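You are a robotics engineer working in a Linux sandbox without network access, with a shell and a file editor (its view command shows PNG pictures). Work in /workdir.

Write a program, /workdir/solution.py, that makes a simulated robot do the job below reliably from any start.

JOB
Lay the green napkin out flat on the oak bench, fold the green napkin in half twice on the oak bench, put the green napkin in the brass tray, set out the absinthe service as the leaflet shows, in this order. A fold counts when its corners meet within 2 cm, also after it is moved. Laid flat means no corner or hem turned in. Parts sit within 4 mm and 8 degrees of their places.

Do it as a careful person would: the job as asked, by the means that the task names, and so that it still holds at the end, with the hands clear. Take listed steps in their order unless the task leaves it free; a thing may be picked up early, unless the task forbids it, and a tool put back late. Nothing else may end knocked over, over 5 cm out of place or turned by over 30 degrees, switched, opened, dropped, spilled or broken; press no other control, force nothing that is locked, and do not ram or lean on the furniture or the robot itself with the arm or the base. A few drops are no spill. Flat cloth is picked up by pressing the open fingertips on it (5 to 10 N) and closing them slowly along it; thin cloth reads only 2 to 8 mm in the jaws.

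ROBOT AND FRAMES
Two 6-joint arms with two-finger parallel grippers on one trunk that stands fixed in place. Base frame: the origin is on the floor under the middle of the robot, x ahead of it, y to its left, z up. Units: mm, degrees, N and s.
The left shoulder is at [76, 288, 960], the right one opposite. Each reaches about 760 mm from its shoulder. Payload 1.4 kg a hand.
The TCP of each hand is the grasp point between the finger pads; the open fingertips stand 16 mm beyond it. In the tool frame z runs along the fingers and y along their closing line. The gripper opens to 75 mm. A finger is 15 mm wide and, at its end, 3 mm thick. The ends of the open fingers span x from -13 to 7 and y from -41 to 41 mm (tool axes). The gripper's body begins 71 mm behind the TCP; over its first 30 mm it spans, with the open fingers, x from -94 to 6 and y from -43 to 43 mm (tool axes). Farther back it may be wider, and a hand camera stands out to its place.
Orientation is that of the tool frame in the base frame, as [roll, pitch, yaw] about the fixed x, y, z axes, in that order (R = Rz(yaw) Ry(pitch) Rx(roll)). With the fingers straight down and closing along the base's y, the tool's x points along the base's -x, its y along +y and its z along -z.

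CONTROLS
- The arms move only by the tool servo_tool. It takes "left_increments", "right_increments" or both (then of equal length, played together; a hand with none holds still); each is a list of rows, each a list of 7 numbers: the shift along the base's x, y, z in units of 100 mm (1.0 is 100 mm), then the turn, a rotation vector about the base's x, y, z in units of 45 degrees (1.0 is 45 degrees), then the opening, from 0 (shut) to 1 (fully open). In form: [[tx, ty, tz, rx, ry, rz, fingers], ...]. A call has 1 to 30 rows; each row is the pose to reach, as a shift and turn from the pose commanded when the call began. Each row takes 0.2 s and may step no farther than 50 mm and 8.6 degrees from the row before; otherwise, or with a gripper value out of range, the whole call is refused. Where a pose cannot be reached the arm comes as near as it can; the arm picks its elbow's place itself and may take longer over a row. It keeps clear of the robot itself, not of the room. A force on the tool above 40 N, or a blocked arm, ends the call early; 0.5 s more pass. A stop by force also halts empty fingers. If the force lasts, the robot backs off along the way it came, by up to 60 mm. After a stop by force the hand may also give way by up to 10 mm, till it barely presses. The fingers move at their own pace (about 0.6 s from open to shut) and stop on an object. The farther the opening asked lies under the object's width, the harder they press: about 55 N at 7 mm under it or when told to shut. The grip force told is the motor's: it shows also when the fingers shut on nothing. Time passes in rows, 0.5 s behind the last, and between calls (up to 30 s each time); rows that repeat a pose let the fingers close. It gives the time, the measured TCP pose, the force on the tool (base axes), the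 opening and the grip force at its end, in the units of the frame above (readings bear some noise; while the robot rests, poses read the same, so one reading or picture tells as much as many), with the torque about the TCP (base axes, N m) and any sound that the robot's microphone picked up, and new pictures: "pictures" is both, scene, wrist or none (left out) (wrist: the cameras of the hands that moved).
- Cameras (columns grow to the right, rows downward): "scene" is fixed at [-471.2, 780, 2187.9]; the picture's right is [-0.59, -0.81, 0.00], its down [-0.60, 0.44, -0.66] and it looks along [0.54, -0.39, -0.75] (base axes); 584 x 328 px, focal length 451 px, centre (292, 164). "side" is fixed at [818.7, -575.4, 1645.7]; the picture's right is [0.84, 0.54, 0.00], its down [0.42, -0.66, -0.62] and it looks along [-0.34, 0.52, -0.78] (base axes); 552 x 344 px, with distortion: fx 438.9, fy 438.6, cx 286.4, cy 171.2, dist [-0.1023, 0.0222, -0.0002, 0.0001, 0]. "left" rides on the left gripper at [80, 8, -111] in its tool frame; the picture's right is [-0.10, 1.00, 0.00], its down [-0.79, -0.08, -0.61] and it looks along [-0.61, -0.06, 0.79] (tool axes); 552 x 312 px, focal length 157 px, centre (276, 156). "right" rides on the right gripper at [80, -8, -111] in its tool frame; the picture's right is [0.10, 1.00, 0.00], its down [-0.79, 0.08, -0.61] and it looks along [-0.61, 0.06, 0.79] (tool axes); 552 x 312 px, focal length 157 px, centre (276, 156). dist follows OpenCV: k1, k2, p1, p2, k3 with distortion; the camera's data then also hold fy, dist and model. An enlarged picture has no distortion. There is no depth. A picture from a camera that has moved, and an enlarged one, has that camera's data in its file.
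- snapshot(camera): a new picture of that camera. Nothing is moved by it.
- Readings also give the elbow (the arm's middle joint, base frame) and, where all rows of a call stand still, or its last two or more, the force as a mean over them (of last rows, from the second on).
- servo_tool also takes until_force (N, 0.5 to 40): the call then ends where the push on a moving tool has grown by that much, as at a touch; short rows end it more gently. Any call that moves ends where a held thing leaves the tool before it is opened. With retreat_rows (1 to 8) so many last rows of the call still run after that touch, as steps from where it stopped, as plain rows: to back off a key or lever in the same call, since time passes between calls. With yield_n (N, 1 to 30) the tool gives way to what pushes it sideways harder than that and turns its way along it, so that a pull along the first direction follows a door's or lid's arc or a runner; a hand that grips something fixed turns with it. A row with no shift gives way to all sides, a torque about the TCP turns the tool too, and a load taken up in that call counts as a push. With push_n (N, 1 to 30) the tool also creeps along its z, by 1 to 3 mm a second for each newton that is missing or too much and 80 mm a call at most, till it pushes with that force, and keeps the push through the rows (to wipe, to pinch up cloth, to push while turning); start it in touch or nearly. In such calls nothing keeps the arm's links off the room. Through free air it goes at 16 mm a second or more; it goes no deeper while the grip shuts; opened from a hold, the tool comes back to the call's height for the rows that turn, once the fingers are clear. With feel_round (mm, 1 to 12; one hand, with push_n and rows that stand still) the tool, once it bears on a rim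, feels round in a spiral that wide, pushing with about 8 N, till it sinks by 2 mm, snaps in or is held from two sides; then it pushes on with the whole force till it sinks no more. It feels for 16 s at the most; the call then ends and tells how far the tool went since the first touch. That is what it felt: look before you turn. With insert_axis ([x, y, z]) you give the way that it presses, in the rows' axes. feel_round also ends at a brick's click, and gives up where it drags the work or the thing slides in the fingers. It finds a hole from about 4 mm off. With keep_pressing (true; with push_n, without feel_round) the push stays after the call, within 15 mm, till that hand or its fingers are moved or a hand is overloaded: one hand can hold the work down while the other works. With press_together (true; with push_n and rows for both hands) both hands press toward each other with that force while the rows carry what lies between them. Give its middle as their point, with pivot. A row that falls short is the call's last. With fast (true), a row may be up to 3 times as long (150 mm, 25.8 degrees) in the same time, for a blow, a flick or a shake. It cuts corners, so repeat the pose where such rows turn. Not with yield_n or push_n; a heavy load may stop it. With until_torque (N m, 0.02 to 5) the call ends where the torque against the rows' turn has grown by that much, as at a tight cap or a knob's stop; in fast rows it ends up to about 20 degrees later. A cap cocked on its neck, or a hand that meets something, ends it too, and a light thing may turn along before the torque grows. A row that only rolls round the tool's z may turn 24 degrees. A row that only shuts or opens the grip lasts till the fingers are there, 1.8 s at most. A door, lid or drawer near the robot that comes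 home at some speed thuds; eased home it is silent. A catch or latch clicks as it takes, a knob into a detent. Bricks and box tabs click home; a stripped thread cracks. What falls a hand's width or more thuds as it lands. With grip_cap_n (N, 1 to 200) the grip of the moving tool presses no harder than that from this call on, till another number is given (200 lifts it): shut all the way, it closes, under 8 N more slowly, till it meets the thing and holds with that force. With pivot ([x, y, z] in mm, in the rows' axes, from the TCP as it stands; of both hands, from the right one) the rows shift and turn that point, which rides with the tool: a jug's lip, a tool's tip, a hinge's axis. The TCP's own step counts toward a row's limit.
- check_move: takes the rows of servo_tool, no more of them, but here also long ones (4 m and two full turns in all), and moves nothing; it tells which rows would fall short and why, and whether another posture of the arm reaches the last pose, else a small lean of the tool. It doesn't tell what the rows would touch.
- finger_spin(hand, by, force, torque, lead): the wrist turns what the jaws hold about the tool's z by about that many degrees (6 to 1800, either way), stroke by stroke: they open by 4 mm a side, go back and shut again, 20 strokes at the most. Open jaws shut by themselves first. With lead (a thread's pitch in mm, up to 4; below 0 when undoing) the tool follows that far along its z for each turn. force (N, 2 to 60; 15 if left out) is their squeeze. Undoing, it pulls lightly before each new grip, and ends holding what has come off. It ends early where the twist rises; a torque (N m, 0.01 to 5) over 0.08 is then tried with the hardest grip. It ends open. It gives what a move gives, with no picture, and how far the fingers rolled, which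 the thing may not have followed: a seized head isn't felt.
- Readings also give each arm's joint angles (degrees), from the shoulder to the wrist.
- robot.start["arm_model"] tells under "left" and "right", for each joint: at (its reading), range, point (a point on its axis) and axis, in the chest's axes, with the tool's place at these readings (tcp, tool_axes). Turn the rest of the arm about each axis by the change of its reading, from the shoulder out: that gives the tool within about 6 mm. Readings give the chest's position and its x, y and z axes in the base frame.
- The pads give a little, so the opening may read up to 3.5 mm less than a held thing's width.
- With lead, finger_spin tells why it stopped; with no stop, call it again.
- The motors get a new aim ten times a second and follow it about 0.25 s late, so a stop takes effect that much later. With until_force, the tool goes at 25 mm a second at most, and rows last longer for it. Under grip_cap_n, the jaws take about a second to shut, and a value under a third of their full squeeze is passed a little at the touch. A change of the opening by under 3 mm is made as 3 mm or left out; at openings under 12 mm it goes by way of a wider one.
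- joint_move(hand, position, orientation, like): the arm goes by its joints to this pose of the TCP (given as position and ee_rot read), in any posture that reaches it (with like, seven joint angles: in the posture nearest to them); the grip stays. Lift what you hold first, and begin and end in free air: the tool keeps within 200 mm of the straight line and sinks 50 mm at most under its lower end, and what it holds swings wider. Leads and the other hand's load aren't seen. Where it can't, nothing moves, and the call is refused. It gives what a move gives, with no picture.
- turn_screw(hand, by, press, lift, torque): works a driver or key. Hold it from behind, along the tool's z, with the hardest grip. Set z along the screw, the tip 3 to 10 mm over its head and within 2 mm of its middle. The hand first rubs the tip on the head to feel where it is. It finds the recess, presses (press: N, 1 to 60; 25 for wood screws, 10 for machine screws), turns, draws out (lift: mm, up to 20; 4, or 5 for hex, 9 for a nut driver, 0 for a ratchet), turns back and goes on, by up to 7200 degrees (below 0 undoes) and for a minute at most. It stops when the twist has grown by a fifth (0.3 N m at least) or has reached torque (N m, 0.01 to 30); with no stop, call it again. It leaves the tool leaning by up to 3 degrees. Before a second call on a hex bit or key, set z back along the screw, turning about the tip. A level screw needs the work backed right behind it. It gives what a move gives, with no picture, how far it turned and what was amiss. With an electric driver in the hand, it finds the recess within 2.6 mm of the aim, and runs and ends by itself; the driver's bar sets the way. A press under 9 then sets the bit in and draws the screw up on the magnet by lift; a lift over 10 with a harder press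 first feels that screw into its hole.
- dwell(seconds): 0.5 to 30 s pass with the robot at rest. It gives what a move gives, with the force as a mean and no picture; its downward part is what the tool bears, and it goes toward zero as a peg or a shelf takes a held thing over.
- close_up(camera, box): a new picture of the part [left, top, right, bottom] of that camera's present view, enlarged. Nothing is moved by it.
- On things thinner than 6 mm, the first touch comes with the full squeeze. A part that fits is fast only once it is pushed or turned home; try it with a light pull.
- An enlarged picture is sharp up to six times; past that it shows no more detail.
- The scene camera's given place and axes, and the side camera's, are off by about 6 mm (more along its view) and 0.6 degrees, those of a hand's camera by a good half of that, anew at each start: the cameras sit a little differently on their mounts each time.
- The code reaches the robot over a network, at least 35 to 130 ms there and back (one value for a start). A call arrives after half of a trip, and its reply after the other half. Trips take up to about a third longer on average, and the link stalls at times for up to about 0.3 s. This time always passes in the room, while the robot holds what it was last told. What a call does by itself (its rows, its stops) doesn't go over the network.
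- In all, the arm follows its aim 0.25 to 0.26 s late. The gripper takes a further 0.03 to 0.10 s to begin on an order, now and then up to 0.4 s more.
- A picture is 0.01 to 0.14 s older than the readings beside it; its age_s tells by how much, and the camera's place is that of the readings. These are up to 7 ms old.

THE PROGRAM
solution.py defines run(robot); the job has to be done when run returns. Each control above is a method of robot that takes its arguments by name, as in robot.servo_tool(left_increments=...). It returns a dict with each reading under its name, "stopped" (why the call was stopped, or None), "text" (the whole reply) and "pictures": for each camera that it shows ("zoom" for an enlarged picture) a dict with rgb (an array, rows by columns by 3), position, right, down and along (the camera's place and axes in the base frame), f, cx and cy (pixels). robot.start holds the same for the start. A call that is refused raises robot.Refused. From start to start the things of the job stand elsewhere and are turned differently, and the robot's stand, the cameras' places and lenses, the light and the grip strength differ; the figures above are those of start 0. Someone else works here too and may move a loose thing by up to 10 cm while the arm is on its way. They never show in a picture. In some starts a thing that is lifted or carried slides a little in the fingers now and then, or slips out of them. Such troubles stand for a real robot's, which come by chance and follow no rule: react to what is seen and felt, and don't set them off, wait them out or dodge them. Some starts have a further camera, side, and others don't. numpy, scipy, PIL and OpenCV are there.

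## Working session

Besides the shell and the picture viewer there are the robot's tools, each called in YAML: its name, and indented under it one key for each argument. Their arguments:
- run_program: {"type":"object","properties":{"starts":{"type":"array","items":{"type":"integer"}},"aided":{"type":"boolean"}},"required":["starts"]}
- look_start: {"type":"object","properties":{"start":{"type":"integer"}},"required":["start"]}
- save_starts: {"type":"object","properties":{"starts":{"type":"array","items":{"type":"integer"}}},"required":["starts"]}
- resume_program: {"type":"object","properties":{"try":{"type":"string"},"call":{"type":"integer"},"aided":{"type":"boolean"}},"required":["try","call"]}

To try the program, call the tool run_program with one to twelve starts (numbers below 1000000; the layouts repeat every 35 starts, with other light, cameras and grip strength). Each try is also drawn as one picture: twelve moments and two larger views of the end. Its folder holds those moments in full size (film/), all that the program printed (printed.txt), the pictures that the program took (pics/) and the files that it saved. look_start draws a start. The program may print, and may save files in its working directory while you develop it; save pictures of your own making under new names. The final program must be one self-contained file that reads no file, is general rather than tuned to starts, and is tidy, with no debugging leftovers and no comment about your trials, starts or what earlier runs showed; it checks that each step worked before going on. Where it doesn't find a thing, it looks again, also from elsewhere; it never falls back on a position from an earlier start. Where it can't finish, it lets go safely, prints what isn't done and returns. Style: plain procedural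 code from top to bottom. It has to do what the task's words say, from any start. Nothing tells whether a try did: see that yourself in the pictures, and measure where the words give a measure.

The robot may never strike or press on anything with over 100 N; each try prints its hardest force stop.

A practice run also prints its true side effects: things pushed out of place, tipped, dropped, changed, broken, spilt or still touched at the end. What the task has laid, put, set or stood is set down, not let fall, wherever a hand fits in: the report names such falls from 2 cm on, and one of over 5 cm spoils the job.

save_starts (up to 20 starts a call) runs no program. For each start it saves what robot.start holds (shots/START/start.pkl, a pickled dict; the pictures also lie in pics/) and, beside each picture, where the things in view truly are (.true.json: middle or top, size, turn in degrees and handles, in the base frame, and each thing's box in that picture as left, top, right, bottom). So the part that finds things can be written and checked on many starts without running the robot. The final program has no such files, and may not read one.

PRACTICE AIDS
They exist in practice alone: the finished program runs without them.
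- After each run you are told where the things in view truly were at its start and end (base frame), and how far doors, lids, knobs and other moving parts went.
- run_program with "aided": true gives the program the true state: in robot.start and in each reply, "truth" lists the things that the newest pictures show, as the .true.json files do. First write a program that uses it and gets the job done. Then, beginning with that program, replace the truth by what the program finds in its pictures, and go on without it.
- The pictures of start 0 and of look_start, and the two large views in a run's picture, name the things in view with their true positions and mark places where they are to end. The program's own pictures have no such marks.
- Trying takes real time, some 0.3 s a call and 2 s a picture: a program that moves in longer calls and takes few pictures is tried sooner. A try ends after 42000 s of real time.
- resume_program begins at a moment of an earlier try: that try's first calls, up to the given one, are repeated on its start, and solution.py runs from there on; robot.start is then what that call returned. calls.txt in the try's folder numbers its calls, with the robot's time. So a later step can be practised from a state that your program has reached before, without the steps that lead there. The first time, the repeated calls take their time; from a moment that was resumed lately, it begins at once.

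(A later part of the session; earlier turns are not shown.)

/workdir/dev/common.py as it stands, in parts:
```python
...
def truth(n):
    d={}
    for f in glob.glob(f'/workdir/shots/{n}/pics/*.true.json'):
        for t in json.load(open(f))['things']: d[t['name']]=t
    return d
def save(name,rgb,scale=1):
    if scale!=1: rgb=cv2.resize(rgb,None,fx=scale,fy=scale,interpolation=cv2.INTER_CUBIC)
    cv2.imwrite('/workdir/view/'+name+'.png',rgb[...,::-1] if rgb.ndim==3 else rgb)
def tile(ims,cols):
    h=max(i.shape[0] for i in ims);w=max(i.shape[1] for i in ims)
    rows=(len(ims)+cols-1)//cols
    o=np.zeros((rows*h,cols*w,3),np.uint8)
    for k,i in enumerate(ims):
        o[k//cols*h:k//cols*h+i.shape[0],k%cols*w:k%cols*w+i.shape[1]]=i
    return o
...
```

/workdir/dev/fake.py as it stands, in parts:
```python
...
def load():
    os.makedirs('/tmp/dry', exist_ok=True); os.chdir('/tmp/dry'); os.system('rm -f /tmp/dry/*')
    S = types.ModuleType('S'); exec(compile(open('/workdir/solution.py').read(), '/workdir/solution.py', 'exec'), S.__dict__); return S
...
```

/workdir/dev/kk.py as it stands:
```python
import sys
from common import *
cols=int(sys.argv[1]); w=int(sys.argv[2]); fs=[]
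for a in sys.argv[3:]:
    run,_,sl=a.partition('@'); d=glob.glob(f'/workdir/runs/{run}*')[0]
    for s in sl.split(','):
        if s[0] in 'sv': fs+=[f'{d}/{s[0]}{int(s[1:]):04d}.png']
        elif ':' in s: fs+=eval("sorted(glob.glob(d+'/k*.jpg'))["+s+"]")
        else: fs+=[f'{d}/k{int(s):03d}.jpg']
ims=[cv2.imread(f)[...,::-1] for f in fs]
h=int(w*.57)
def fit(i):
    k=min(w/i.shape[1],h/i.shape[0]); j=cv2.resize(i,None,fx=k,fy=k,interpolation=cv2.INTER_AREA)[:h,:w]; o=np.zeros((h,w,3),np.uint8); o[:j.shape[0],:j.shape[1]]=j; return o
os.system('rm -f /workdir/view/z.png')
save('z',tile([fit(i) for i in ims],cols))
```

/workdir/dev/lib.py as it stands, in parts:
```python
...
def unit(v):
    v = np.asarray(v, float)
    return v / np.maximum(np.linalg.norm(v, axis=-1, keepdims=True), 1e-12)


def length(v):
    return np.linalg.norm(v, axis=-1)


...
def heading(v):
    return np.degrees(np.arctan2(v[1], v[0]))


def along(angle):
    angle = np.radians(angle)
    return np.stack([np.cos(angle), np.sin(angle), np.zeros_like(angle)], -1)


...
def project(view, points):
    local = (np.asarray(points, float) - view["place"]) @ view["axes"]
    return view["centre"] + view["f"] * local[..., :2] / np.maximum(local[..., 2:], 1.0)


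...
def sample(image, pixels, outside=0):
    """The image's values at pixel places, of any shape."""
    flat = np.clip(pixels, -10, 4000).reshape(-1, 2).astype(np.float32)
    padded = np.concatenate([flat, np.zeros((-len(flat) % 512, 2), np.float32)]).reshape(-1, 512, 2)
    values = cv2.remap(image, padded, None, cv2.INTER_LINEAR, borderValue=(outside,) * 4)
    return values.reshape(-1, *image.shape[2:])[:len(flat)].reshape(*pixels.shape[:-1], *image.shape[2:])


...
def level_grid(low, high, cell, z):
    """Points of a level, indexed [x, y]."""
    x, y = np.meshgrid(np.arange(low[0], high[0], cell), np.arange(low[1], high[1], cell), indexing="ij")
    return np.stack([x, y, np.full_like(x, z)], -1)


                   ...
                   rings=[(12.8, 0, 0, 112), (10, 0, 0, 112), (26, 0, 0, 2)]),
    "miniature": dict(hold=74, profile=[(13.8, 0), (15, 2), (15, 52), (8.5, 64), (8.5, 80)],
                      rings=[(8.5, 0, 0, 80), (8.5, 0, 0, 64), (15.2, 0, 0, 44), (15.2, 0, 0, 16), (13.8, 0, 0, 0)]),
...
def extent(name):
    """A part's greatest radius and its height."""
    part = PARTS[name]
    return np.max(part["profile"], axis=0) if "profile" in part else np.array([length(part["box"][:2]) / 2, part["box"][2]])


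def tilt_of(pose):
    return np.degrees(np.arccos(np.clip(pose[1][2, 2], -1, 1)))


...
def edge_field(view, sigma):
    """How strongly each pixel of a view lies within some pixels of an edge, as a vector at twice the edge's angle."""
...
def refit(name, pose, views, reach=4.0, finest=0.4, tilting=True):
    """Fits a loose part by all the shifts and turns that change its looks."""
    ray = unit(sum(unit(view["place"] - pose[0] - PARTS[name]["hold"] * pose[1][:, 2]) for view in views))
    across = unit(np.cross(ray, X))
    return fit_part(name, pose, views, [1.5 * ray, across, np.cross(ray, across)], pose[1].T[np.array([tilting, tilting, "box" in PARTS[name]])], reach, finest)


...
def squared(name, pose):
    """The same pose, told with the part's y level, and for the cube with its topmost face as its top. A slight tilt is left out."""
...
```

View /workdir/view/z.png

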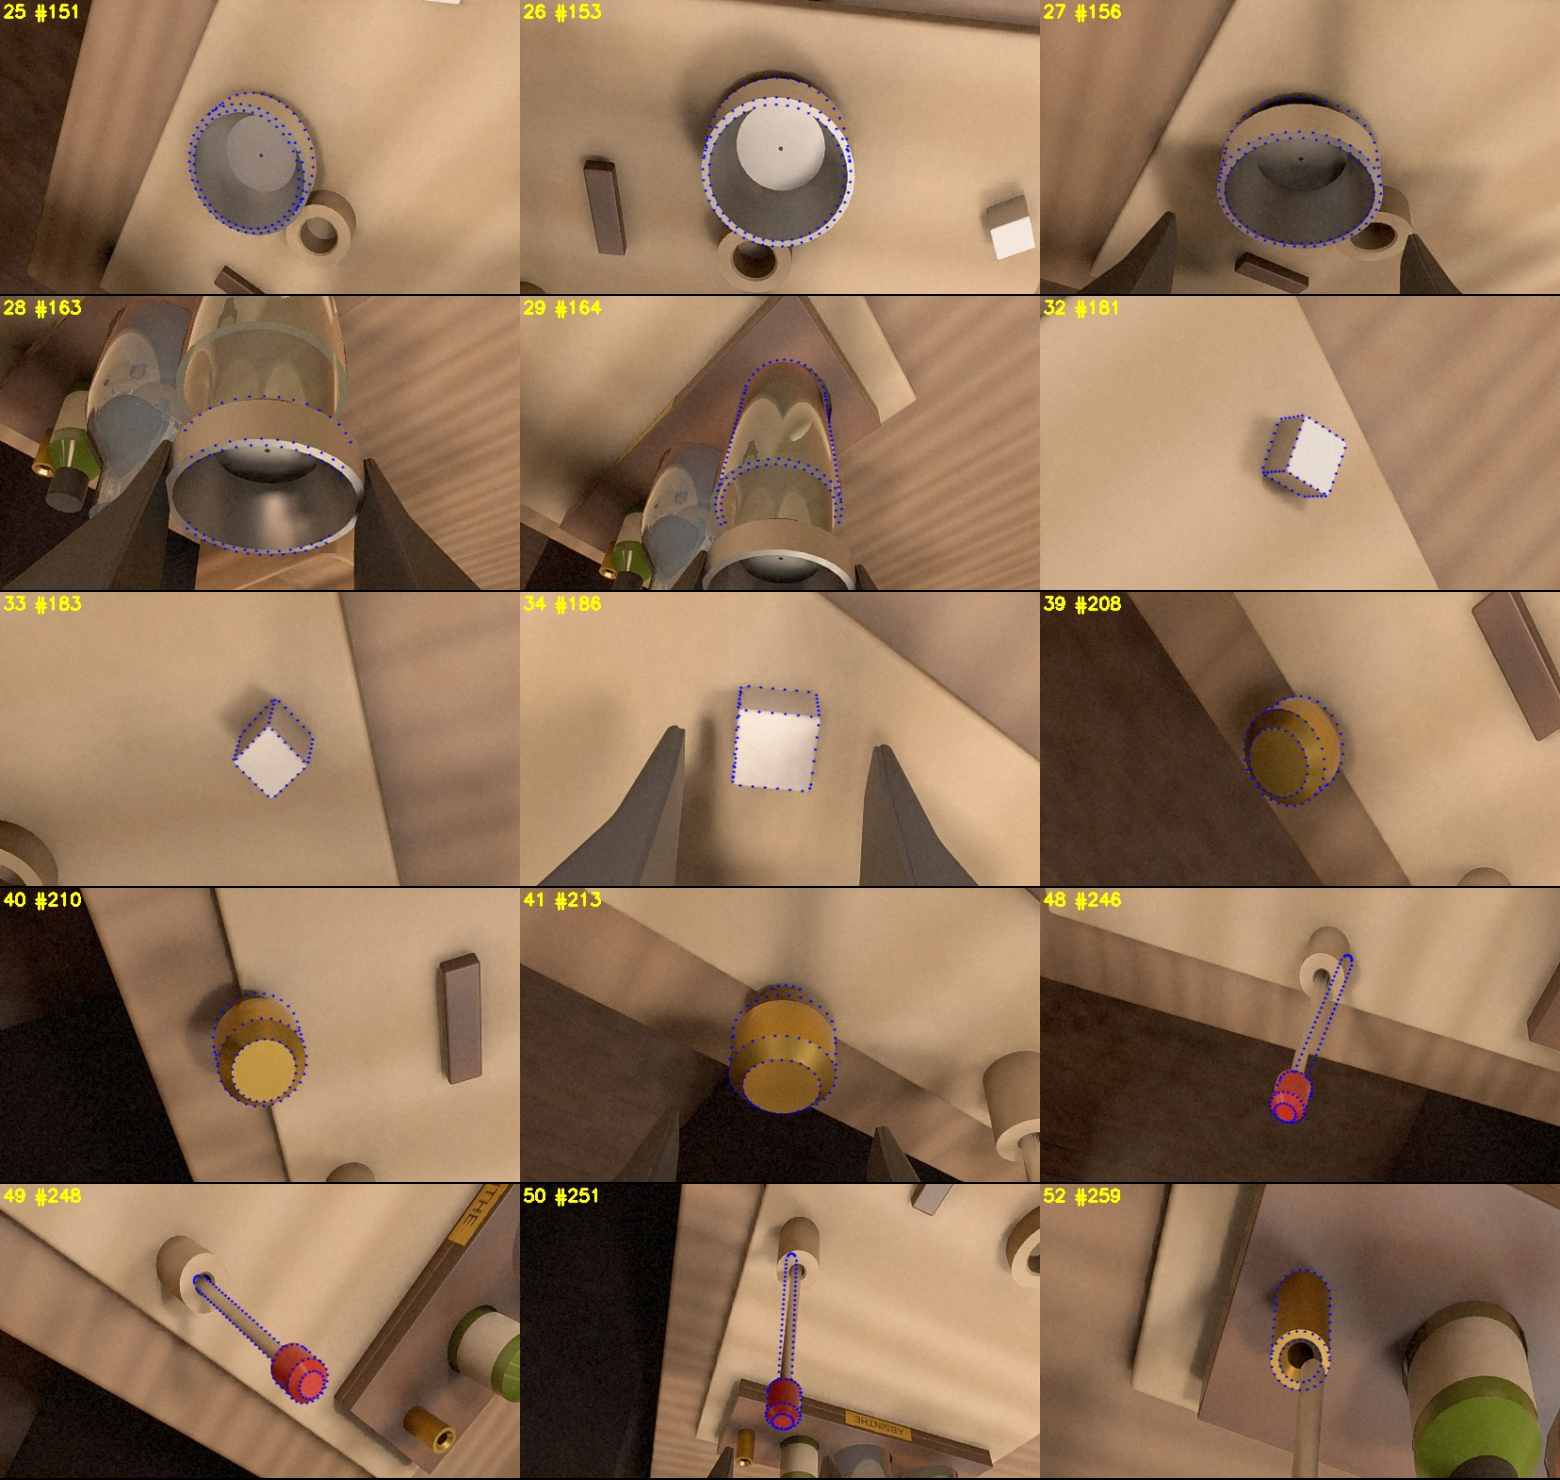

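```bash
cd /workdir/dev; python3 kk.py 3 520 090_start315@35,42,43,51,30,31 090_start316@-4:; python3 -c "
from common import *
for n in (0,1,2,3):
  print([(k[:12],t['size']) for k,t in truth(n).items() if 'foot_top_z' in t and max(t['size'])<200])
"; grep -A12 'examine stirrer' ../runs/090_start316/dev.txt | cut -c1-120
```

```text
[('reservoir gl', [57.0, 57.0, 90.0]), ('small carafe', [52.0, 52.0, 112.0]), ('absinthe min', [30.0, 30.0, 80.0]), ('dripper bowl', [58.0, 55.0, 24.0]), ('absinthe sug', [16.0, 16.0, 16.0]), ('carafe stopp', [28.0, 28.0, 31.0]), ('stirrer', [13.0, 12.0, 119.0])]
[('reservoir gl', [57.0, 57.0, 90.0]), ('small carafe', [52.0, 52.0, 112.0]), ('absinthe min', [30.0, 30.0, 80.0]), ('dripper bowl', [58.0, 55.0, 24.0]), ('absinthe sug', [16.0, 16.0, 16.0]), ('carafe stopp', [28.0, 28.0, 31.0]), ('stirrer', [13.0, 12.0, 119.0])]
[('reservoir gl', [57.0, 57.0, 90.0]), ('small carafe', [52.0, 52.0, 112.0]), ('absinthe min', [30.0, 30.0, 80.0]), ('dripper bowl', [58.0, 55.0, 24.0]), ('absinthe sug', [16.0, 16.0, 16.0]), ('carafe stopp', [28.0, 28.0, 31.0]), ('stirrer', [13.0, 12.0, 119.0])]
[('reservoir gl', [57.0, 57.0, 90.0]), ('small carafe', [52.0, 52.0, 112.0]), ('absinthe min', [30.0, 30.0, 80.0]), ('dripper bowl', [58.0, 55.0, 24.0]), ('absinthe sug', [16.0, 16.0, 16.0]), ('carafe stopp', [28.0, 28.0, 31.0]), ('stirrer', [13.0, 12.0, 119.0])]
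examine stirrer [ 5.5 -2.1  0.1] t2/2 0.62
== plan stirrer 1 right lean 18 body->180 cam->180 q=[-14.  10. 122.  31.  86. -13.] right lean 20 body->-177 cam->-177 
over #263 t=503.6 right p=[ 370.  -373.5  894.9] miss=[0.2 0.7 0.2] r=0.2 F=[0.8, 0.4, 1.1] open=30.7 gf=0.1
   seen [-0.6  0.6  0. ] 0.31 3d [ 1.7  0.8 -2.3]
at #264 t=506.1 right p=[ 369.7 -373.5  860. ] miss=[ 0.5  0.1 -0.3] r=0.1 F=[0.2, -0.3, 1.7] open=30.7 gf=0.0
shut #266 t=509.8 right p=[ 369.1 -372.7  859.5] miss=[-0.1  0.8 -0.8] r=0.4 F=[-0.7, 0.1, 0.7] open=12.1 gf=16.8
   held [-3.9  0.8  6.9] 1.3 0.49 [11.7  1.2 -6.4] t1/1
   base [ 1.8 -0.  -4.1] 0.63 @[ 520 -348  755] t0
   hover [-0.3  1.   0.5] 0.1
   hover [-2.5 -0.4 -3.1] 0.5
   hover [ 1.2 -1.6  1. ] 0.4
   hover [ 0.1  1.3 -0.1] 0.3
   TRUE stirrer hover [-3 -1 35]t2
```

View /workdir/view/z.png

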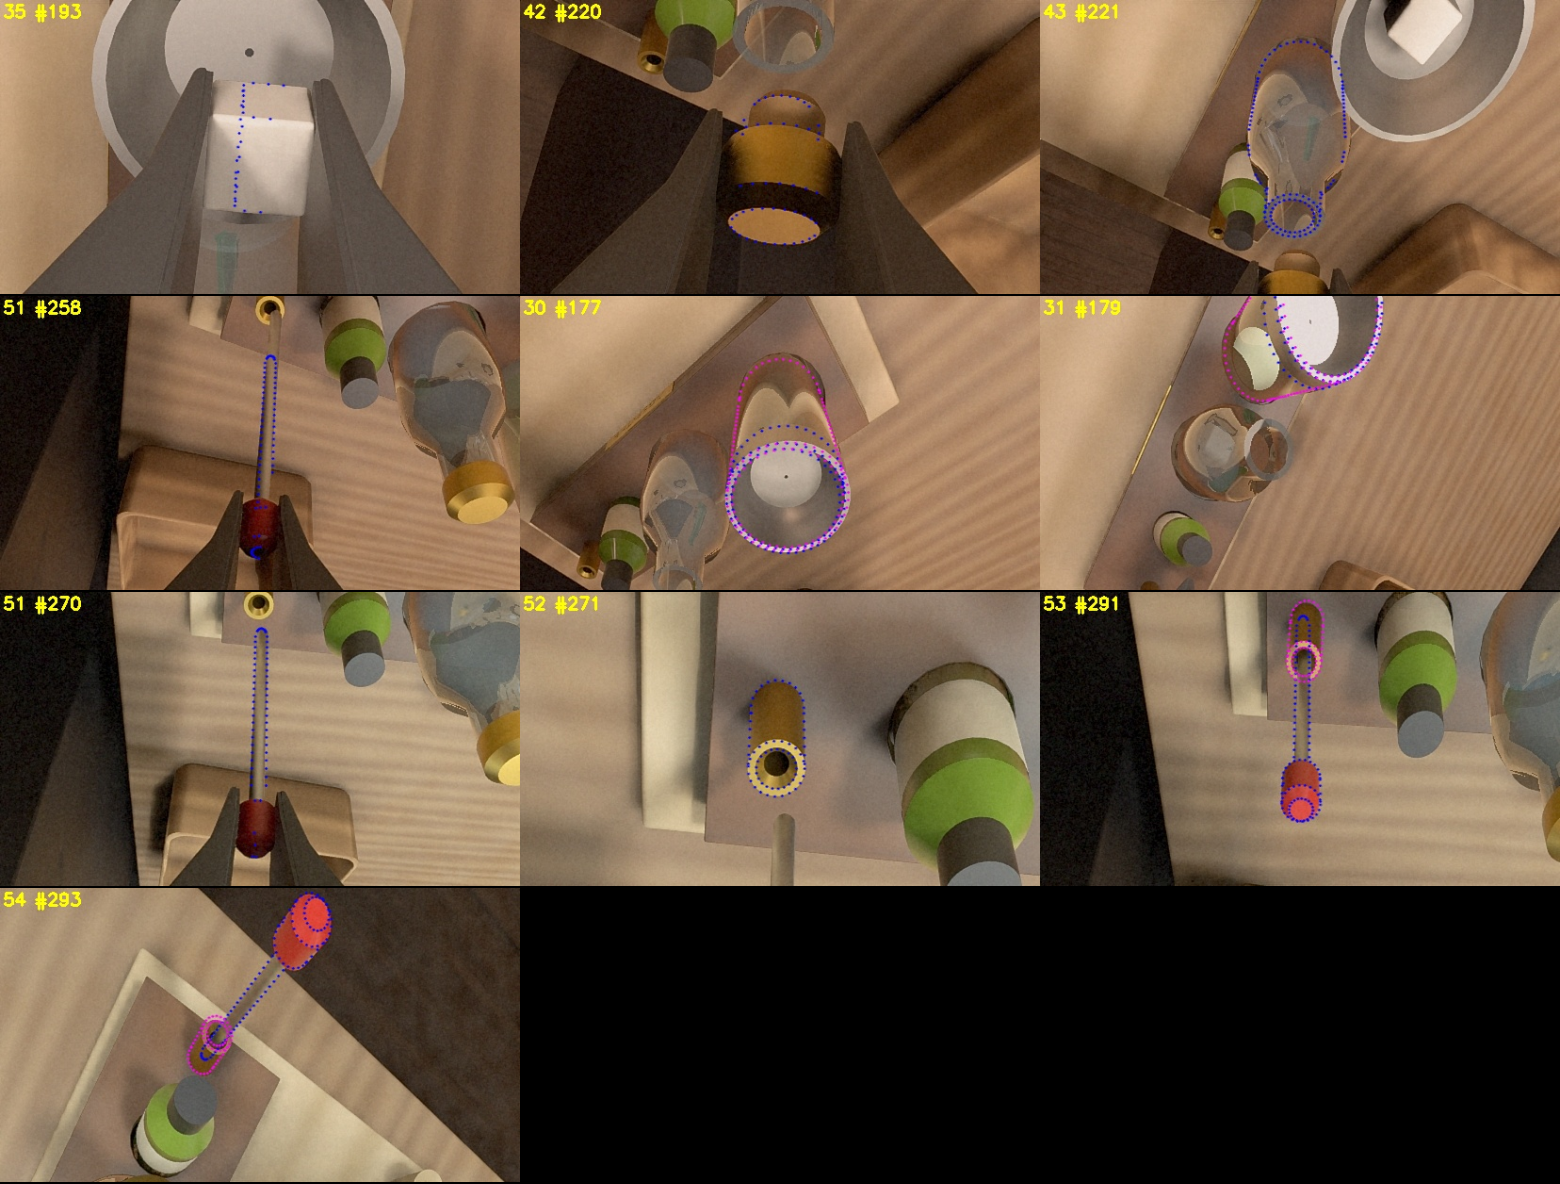

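```bash
cd /workdir/dev
cat > gv.py <<'E'
"""groups of sketch views from assembly runs"""
import pickle, glob, cv2, numpy as np, lib as L
def groups(pat):
    for d in sorted(glob.glob('/workdir/runs/'+pat+'*')):
        D=pickle.load(open(d+'/log.pkl','rb')); last=None; g=None
        for k,w in enumerate(D['views']):
            if 'poses' in w:
                v=dict(w); v['rgb']=cv2.imread(f'{d}/v{k:04d}.png')[...,::-1].copy(); v['run']=d[-12:]; v.pop('clear',0); v.pop('fields',0)
                if w['poses'] is last: g[1].append(v)
                else:
                    if g: yield g
                    g=(w['poses'],[v])
                last=w['poses']
        if g: yield g
E
cat > t40.py <<'E'
import sys; from gv import *; import common
np.set_printoptions(precision=1,suppress=True,linewidth=150)
G=list(groups(sys.argv[1])); ims=[]
TOP={'bowl':[(27.8,0,0,24),(25.5,0,0,24)],'stopper':[(10,0,0,31),(14,0,0,27)]}
for name in ('glass','carafe','miniature','bowl','stopper','stirrer','socket'):
    R,H=L.extent(name); rs=np.arange(0,R+4,.2); zs=np.arange(-4,H+4,.2); acc=np.zeros((len(zs),len(rs))); cnt=acc*0
    for poses,views in G:
        if name not in poses or len(views)<2 or (len(poses)>1 and name!='socket'): continue
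        pose=poses[name]
        if name in TOP:
            keep=L.PARTS[name]['rings']; L.PARTS[name]['rings']=TOP[name]; pose=L.refit(name,L.squared(name,pose),views,2,.3,False)[0]; L.PARTS[name]['rings']=keep
        t=views[0]['truth'].get(name)
        if t: print(name,pose[0]+pose[1][:,2]*H/2-t['centre'])
        for v in views:
            f=L.edge_field(v,.5); eye=(v['place']-pose[0])@pose[1]
            for a in L.heading(eye)+np.arange(-80,81,8.):
                p=pose[0]+(rs[None,:,None]*L.along(a)+zs[:,None,None]*L.Z)@pose[1].T; q=L.project(v,p); d=L.unit(L.project(v,p+.1*pose[1]@L.along(a+90))-q)
                w=np.stack([d[...,0]**2-d[...,1]**2,2*d[...,0]*d[...,1]],-1); acc+=np.maximum(0,(L.sample(f,q)*w).sum(-1)); cnt+=1
    m=acc/cnt; from scipy import ndimage
    pk=(m==ndimage.maximum_filter(m,9))&(m>.45*m.max()); print(name,sorted([(round(zs[i],1),round(rs[j],1),round(m[i,j],2)) for i,j in zip(*np.nonzero(pk))],key=lambda x:-x[2])[:9].__repr__().replace('np.float64',''))
E
python3 t40.py 090
```

```text
glass [ 2.1 -0.8  1.5]
glass [ 5.9 -1.  -1.4]
glass [((2.2), (23.8), (0.79)), ((1.4), (21.4), (0.61)), ((90.6), (28.6), (0.49)), ((15.8), (24.8), (0.48)), ((90.2), (25.8), (0.45)), ((85.6), (26.2), (0.43)), ((83.4), (25.2), (0.42)), ((83.4), (22.4), (0.38)), ((78.8), (22.6), (0.37))]
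carafe [3.1 3.7 1.5]
carafe [-66.   73.2 -14.7]
carafe [ 4.9 -0.8  0.5]
carafe [((3.2), (26.0), (0.7)), ((8.4), (23.2), (0.53)), ((2.4), (21.4), (0.51)), ((3.4), (22.0), (0.51)), ((-4.0), (19.4), (0.49)), ((14.8), (26.0), (0.48)), ((110.8), (12.2), (0.48)), ((111.6), (9.6), (0.46)), ((21.8), (26.2), (0.45))]
miniature [6.3 2.9 0.7]
miniature [ 5.  -1.7  1.5]
miniature [((63.2), (8.2), (0.73)), ((51.8), (15.0), (0.66)), ((79.4), (8.2), (0.64)), ((44.2), (15.4), (0.57)), ((16.8), (15.0), (0.4)), ((18.2), (15.4), (0.4)), ((23.4), (4.8), (0.37)), ((25.2), (5.8), (0.37)), ((29.4), (8.0), (0.37))]
bowl [ 2.  -0.3  3.3]
bowl [4.1 0.3 2.2]
bowl [((20.6), (27.4), (0.59)), ((14.8), (24.8), (0.52)), ((16.2), (25.6), (0.52)), ((5.2), (26.8), (0.5)), ((7.2), (27.6), (0.5)), ((1.6), (18.6), (0.46)), ((24.8), (29.8), (0.46)), ((11.6), (30.0), (0.44)), ((-3.2), (23.2), (0.43))]
stopper [ 6.1 -1.1  3.2]
stopper [ 5.  -1.9 -1.1]
stopper [((31.0), (10.0), (0.65)), ((14.6), (13.8), (0.61)), ((27.0), (14.0), (0.59)), ((3.4), (9.2), (0.47)), ((21.8), (4.8), (0.38)), ((-3.4), (7.4), (0.37)), ((-3.0), (4.8), (0.37)), ((18.2), (2.6), (0.35))]
stirrer [11.7 -0.2  2.7]
stirrer [ 5.5 -2.1  0.1]
stirrer [((103.2), (6.8), (0.73)), ((115.8), (6.4), (0.55)), ((119.4), (4.0), (0.48)), ((110.0), (2.4), (0.37)), ((14.6), (2.8), (0.36))]
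socket [((27.0), (4.6), (0.76)), ((28.8), (6.8), (0.73)), ((0.8), (6.8), (0.68))]
```

```bash
cd /workdir/dev; cat > t41.py <<'E'
import sys; from gv import *; import common
np.set_printoptions(precision=1,suppress=True,linewidth=150)
G=list(groups(sys.argv[1])); name=sys.argv[2]
M={'bowl':(lambda a,b,c,d,e:dict(hold=19,profile=[(19,0),(c,d),(a,24)],rings=[(a,0,0,24),(b,0,0,e),(c,0,0,d)]),[27.5,24.5,27.5,11,24]),
   'stopper':(lambda a,b,c,d,e,f:dict(hold=22,profile=[(7.5,0),(e,f),(e,d-.1),(a,d),(a,c),(b,31)],rings=[(b,0,0,31),(a,0,0,c),(a,0,0,d),(e,0,0,f)]),[13.9,10,27,14.6,9.2,3]),
   'miniature':(lambda a,b,c,d,e,f:dict(hold=74,profile=[(f,0),(15,2),(15,c),(a,b),(a,80)],rings=[(a,0,0,80),(a,0,0,b),(15,0,0,c),(15.2,0,0,d),(15.2,0,0,e),(f,0,0,0)]),[8.2,63.8,52.2,44.5,17,13.8]),
   'carafe':(lambda a,b,c:dict(hold=103,profile=[(24,0),(26,c),(26,58),(24,70),(19.5,80),(13,92),(a,112)],rings=[(a,0,0,112),(b,0,0,112),(26,0,0,c)]),[12.8,10,3]),
   'glass':(lambda a,b,c:dict(hold=72,profile=[(b,0),(24.3,10),(28.5,90)],rings=[(28.5,0,0,90),(a,0,0,90),(b,0,0,c)]),[26,23.8,1])}
make,x=M[name]; x=np.array(x,float)
gs=[[p[name],v] for p,v in G if list(p)[0]==name and (len(p)==1)]
gs=[g for g in gs if L.length(g[0][0]+g[0][1][:,2]*L.extent(name)[1]/2-g[1][0]['truth'][name]['centre'])<25]
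def sc(x,keep=False):
    L.PARTS[name]=make(*x); s=[]
    for g in gs:
        p,v=L.refit(name,g[0],g[1],3 if keep else .6,.3); s.append(v)
        if keep: g[0]=p
    return np.mean(s)
best=sc(x,True)
for step in (.6,.3,.3):
    for i in range(len(x)):
        for sg in (1,-1):
            while True:
                y=x.copy(); y[i]+=sg*step; s=sc(y)
                if s>best+.0005: x,best=y,s
                else: break
    best=sc(x,True); print(x,round(best,3))
for p,v in gs: print(len(v),p[0]+p[1][:,2]*L.extent(name)[1]/2-v[0]['truth'][name]['centre'],round(L.tilt_of(p)),v[0]['truth'][name]['tilt'],end=' | ')
E
(for n in bowl stopper; do python3 t41.py 090 $n; echo; done > /tmp/a.txt) & for n in miniature carafe glass; do python3 t41.py 090 $n; echo; done; wait; cat /tmp/a.txt
```

```text
[ 8.2 63.8 52.2 43.9 18.2 13.2] 0.54
[ 8.2 63.8 51.9 43.9 18.2 13.5] 0.543
[ 8.2 63.8 51.9 43.9 18.2 13.5] 0.543
2 [6.1 2.9 0.5] 0 0 | 1 [4.6 3.2 1.1] 0 0 | 1 [4.6 4.4 1. ] 1 0 | 1 [5.7 4.3 2.3] 6 6 | 2 [ 5.  -1.6  1.6] 0 0 | 1 [ 6.1 -0.3 -1.3] 1 0 | 1 [ 7.1  1.2 -1.7] 2 1 | 
[12.8 10.   3. ] 0.467
[12.8 10.   3. ] 0.466
[12.8 10.   3. ] 0.466
2 [3.1 3.7 1.4] 0 0 | 1 [ 2.9  4.5 -0.1] 1 0 | 1 [ 5.8  5.6 -1.6] 2 0 | 1 [ 6.3  0.9 -2. ] 2 0 | 1 [ 7.8 -1.2 -1.9] 1 0 | 2 [ 4.9 -0.8  0.3] 1 0 | 1 [ 6.1 -0.1 -1.4] 1 0 | 1 [ 7.1  0.8 -1.7] 1 0 | 1 [ 6.1  1.9 -1.2] 1 0 | 
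[26.  23.8  1. ] 0.47
[26.  23.8  1. ] 0.47
[26.  23.8  1. ] 0.47
2 [ 2.4 -1.1  1.6] 1 0 | 1 [2.3 0.6 1.1] 0 0 | 1 [2.4 5.8 0. ] 0 0 | 1 [ 8.4 -0.8 -9.6] 0 0 | 2 [ 5.7 -1.  -1.4] 0 0 | 1 [ 6.3  0.4 -1.3] 0 0 | 1 [ 7.4  1.6 -1.5] 1 0 | 1 [6.7 1.5 0.2] 12 12 | 1 [ 5.6  0.5 -1.9] 13 13 | 
[27.5 25.1 27.5 11.6 24. ] 0.554
[27.5 25.1 27.5 11.6 24. ] 0.554
[27.5 25.1 27.5 11.6 24. ] 0.554
2 [ 2.6 -1.2  2.5] 7 0 | 1 [1.3 4.9 6.4] 0 0 | 1 [-1.3  8.3  4.6] 0 0 | 1 [2.4 6.5 9.9] 9 0 | 2 [7.  0.5 0.5] 7 0 | 1 [ 2.8 -3.6  4.6] 0 0 | 1 [ 3.1 -4.2  2.3] 1 0 | 1 [-0.6  0.4  3.6] 13 13 | 
[13.9 10.  27.  14.   9.2  3. ] 0.541
[13.9 10.  27.  14.   8.9  3. ] 0.543
[13.9 10.  27.  14.   8.9  3. ] 0.543
2 [ 5.9 -1.2  3.2] 0 0 | 1 [ 6.9 -0.9  2.5] 0 0 | 1 [3.4 5.9 1.5] 9 9 | 1 [4.5 5.9 3.2] 2 3 | 2 [ 5.1 -1.9 -1.1] 0 0 | 1 [ 6.5  0.7 -1.3] 0 0 | 1 [ 6.7  0.3 -0.1] 1 0 | 
```

```bash
cd /workdir/dev; cat > t42.py <<'E'
import sys; from gv import *; import common,os
G=[g for g in groups('090') if list(g[0])==['bowl']]; ims=[]
for p,vs in G:
    if len(vs)==2:
        t=vs[0]['truth']['bowl']; c=np.array(t['centre'])+[4,0,12]; print(t['yaw'])
        for v in vs:
            g=L.level_grid(c-40,c+40,.2,c[2]); im=(255*(L.sample(v['rgb'],L.project(v,g))/255.)**.7).astype(np.uint8)
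            im[::25,::2]=255; im[::2,::25]=255; ims.append(im)
os.system('rm -f /workdir/view/z.png'); common.save('z',common.tile(ims,4))
E
python3 t42.py
```

```text
-173.0
-87.0
```

View /workdir/view/z.png

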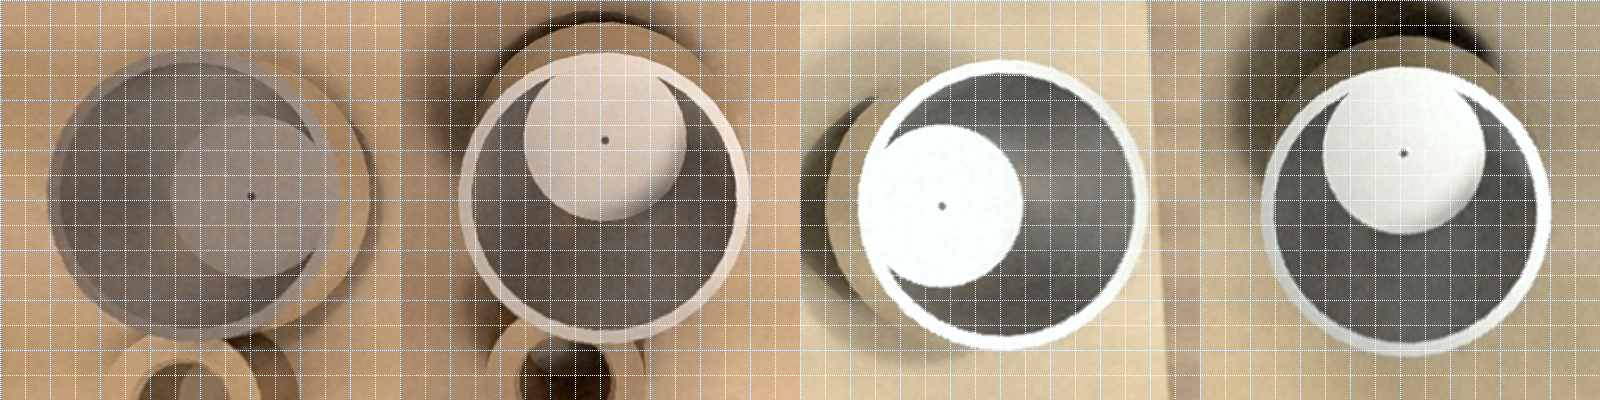

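```bash
cd /workdir/dev; sed -i 's/\[27.5,24.5,27.5,11,24\]/[29,26.5,29,12,24]/' t41.py; python3 t41.py 090 bowl; echo; cat src/25_see_cloth.py | head -5; grep -n "within" src/*.py | grep -v "within(" | cut -c1-120
```

```text
[29.  26.5 29.  10.8 24. ] 0.572
[29.  26.5 29.  10.8 24. ] 0.561
[29.  26.5 29.  10.8 24. ] 0.567
2 [2.5 0.5 2.3] 1 0 | 1 [ 4.6 -0.1  0.7] 0 0 | 1 [3.3 3.8 0.3] 0 0 | 1 [2.9 0.6 2.1] 40 0 | 2 [5.3 0.8 0.7] 1 0 | 1 [ 6.8  1.5 -1.4] 0 0 | 1 [ 6.4  0.7 -1.4] 0 0 | 1 [ 6.6  1.3 -1.3] 13 13 | 


# ---------------------------------------------------------------- seeing cloth

NAPKIN = 370.0
src/10_arm.py:235:def settle(hand, within=1.0, tries=4):
src/10_arm.py:241:        if length(effect.sum(1)) < within:
src/10_arm.py:243:        stuck = length(effect.T) > min(0.45 * within, 0.9 * length(effect.T).max())
src/20_cam.py:147:    Most points lie within `relief` of the bench.
src/20_cam.py:225:    """Returns the share of the sightings of the bench that agree within a millimetre."""
src/30_cloth.py:36:def set_down(poses, force, within=6):
src/30_cloth.py:43:        astray = [hand for hand, miss in misses.items() if abs(miss @ poses[hand][1][:, 1]) > within]
src/30_cloth.py:66:def ruck(poses, force, within=6):
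src/30_cloth.py:68:    set_down(poses, force, within)
src/40_see_parts.py:96:    """How strongly each pixel of a view lies within some pixels of an edge, as a vector at twice
src/40_see_parts.py:117:def edge_scorer(name, pose, views, within):
src/40_see_parts.py:118:    """A function that tells for poses near this one how well the views show the part's edges th
src/40_see_parts.py:126:            field = edge_field(view, within * view["f"] / ((places[shown].mean(0) - view["place"
```

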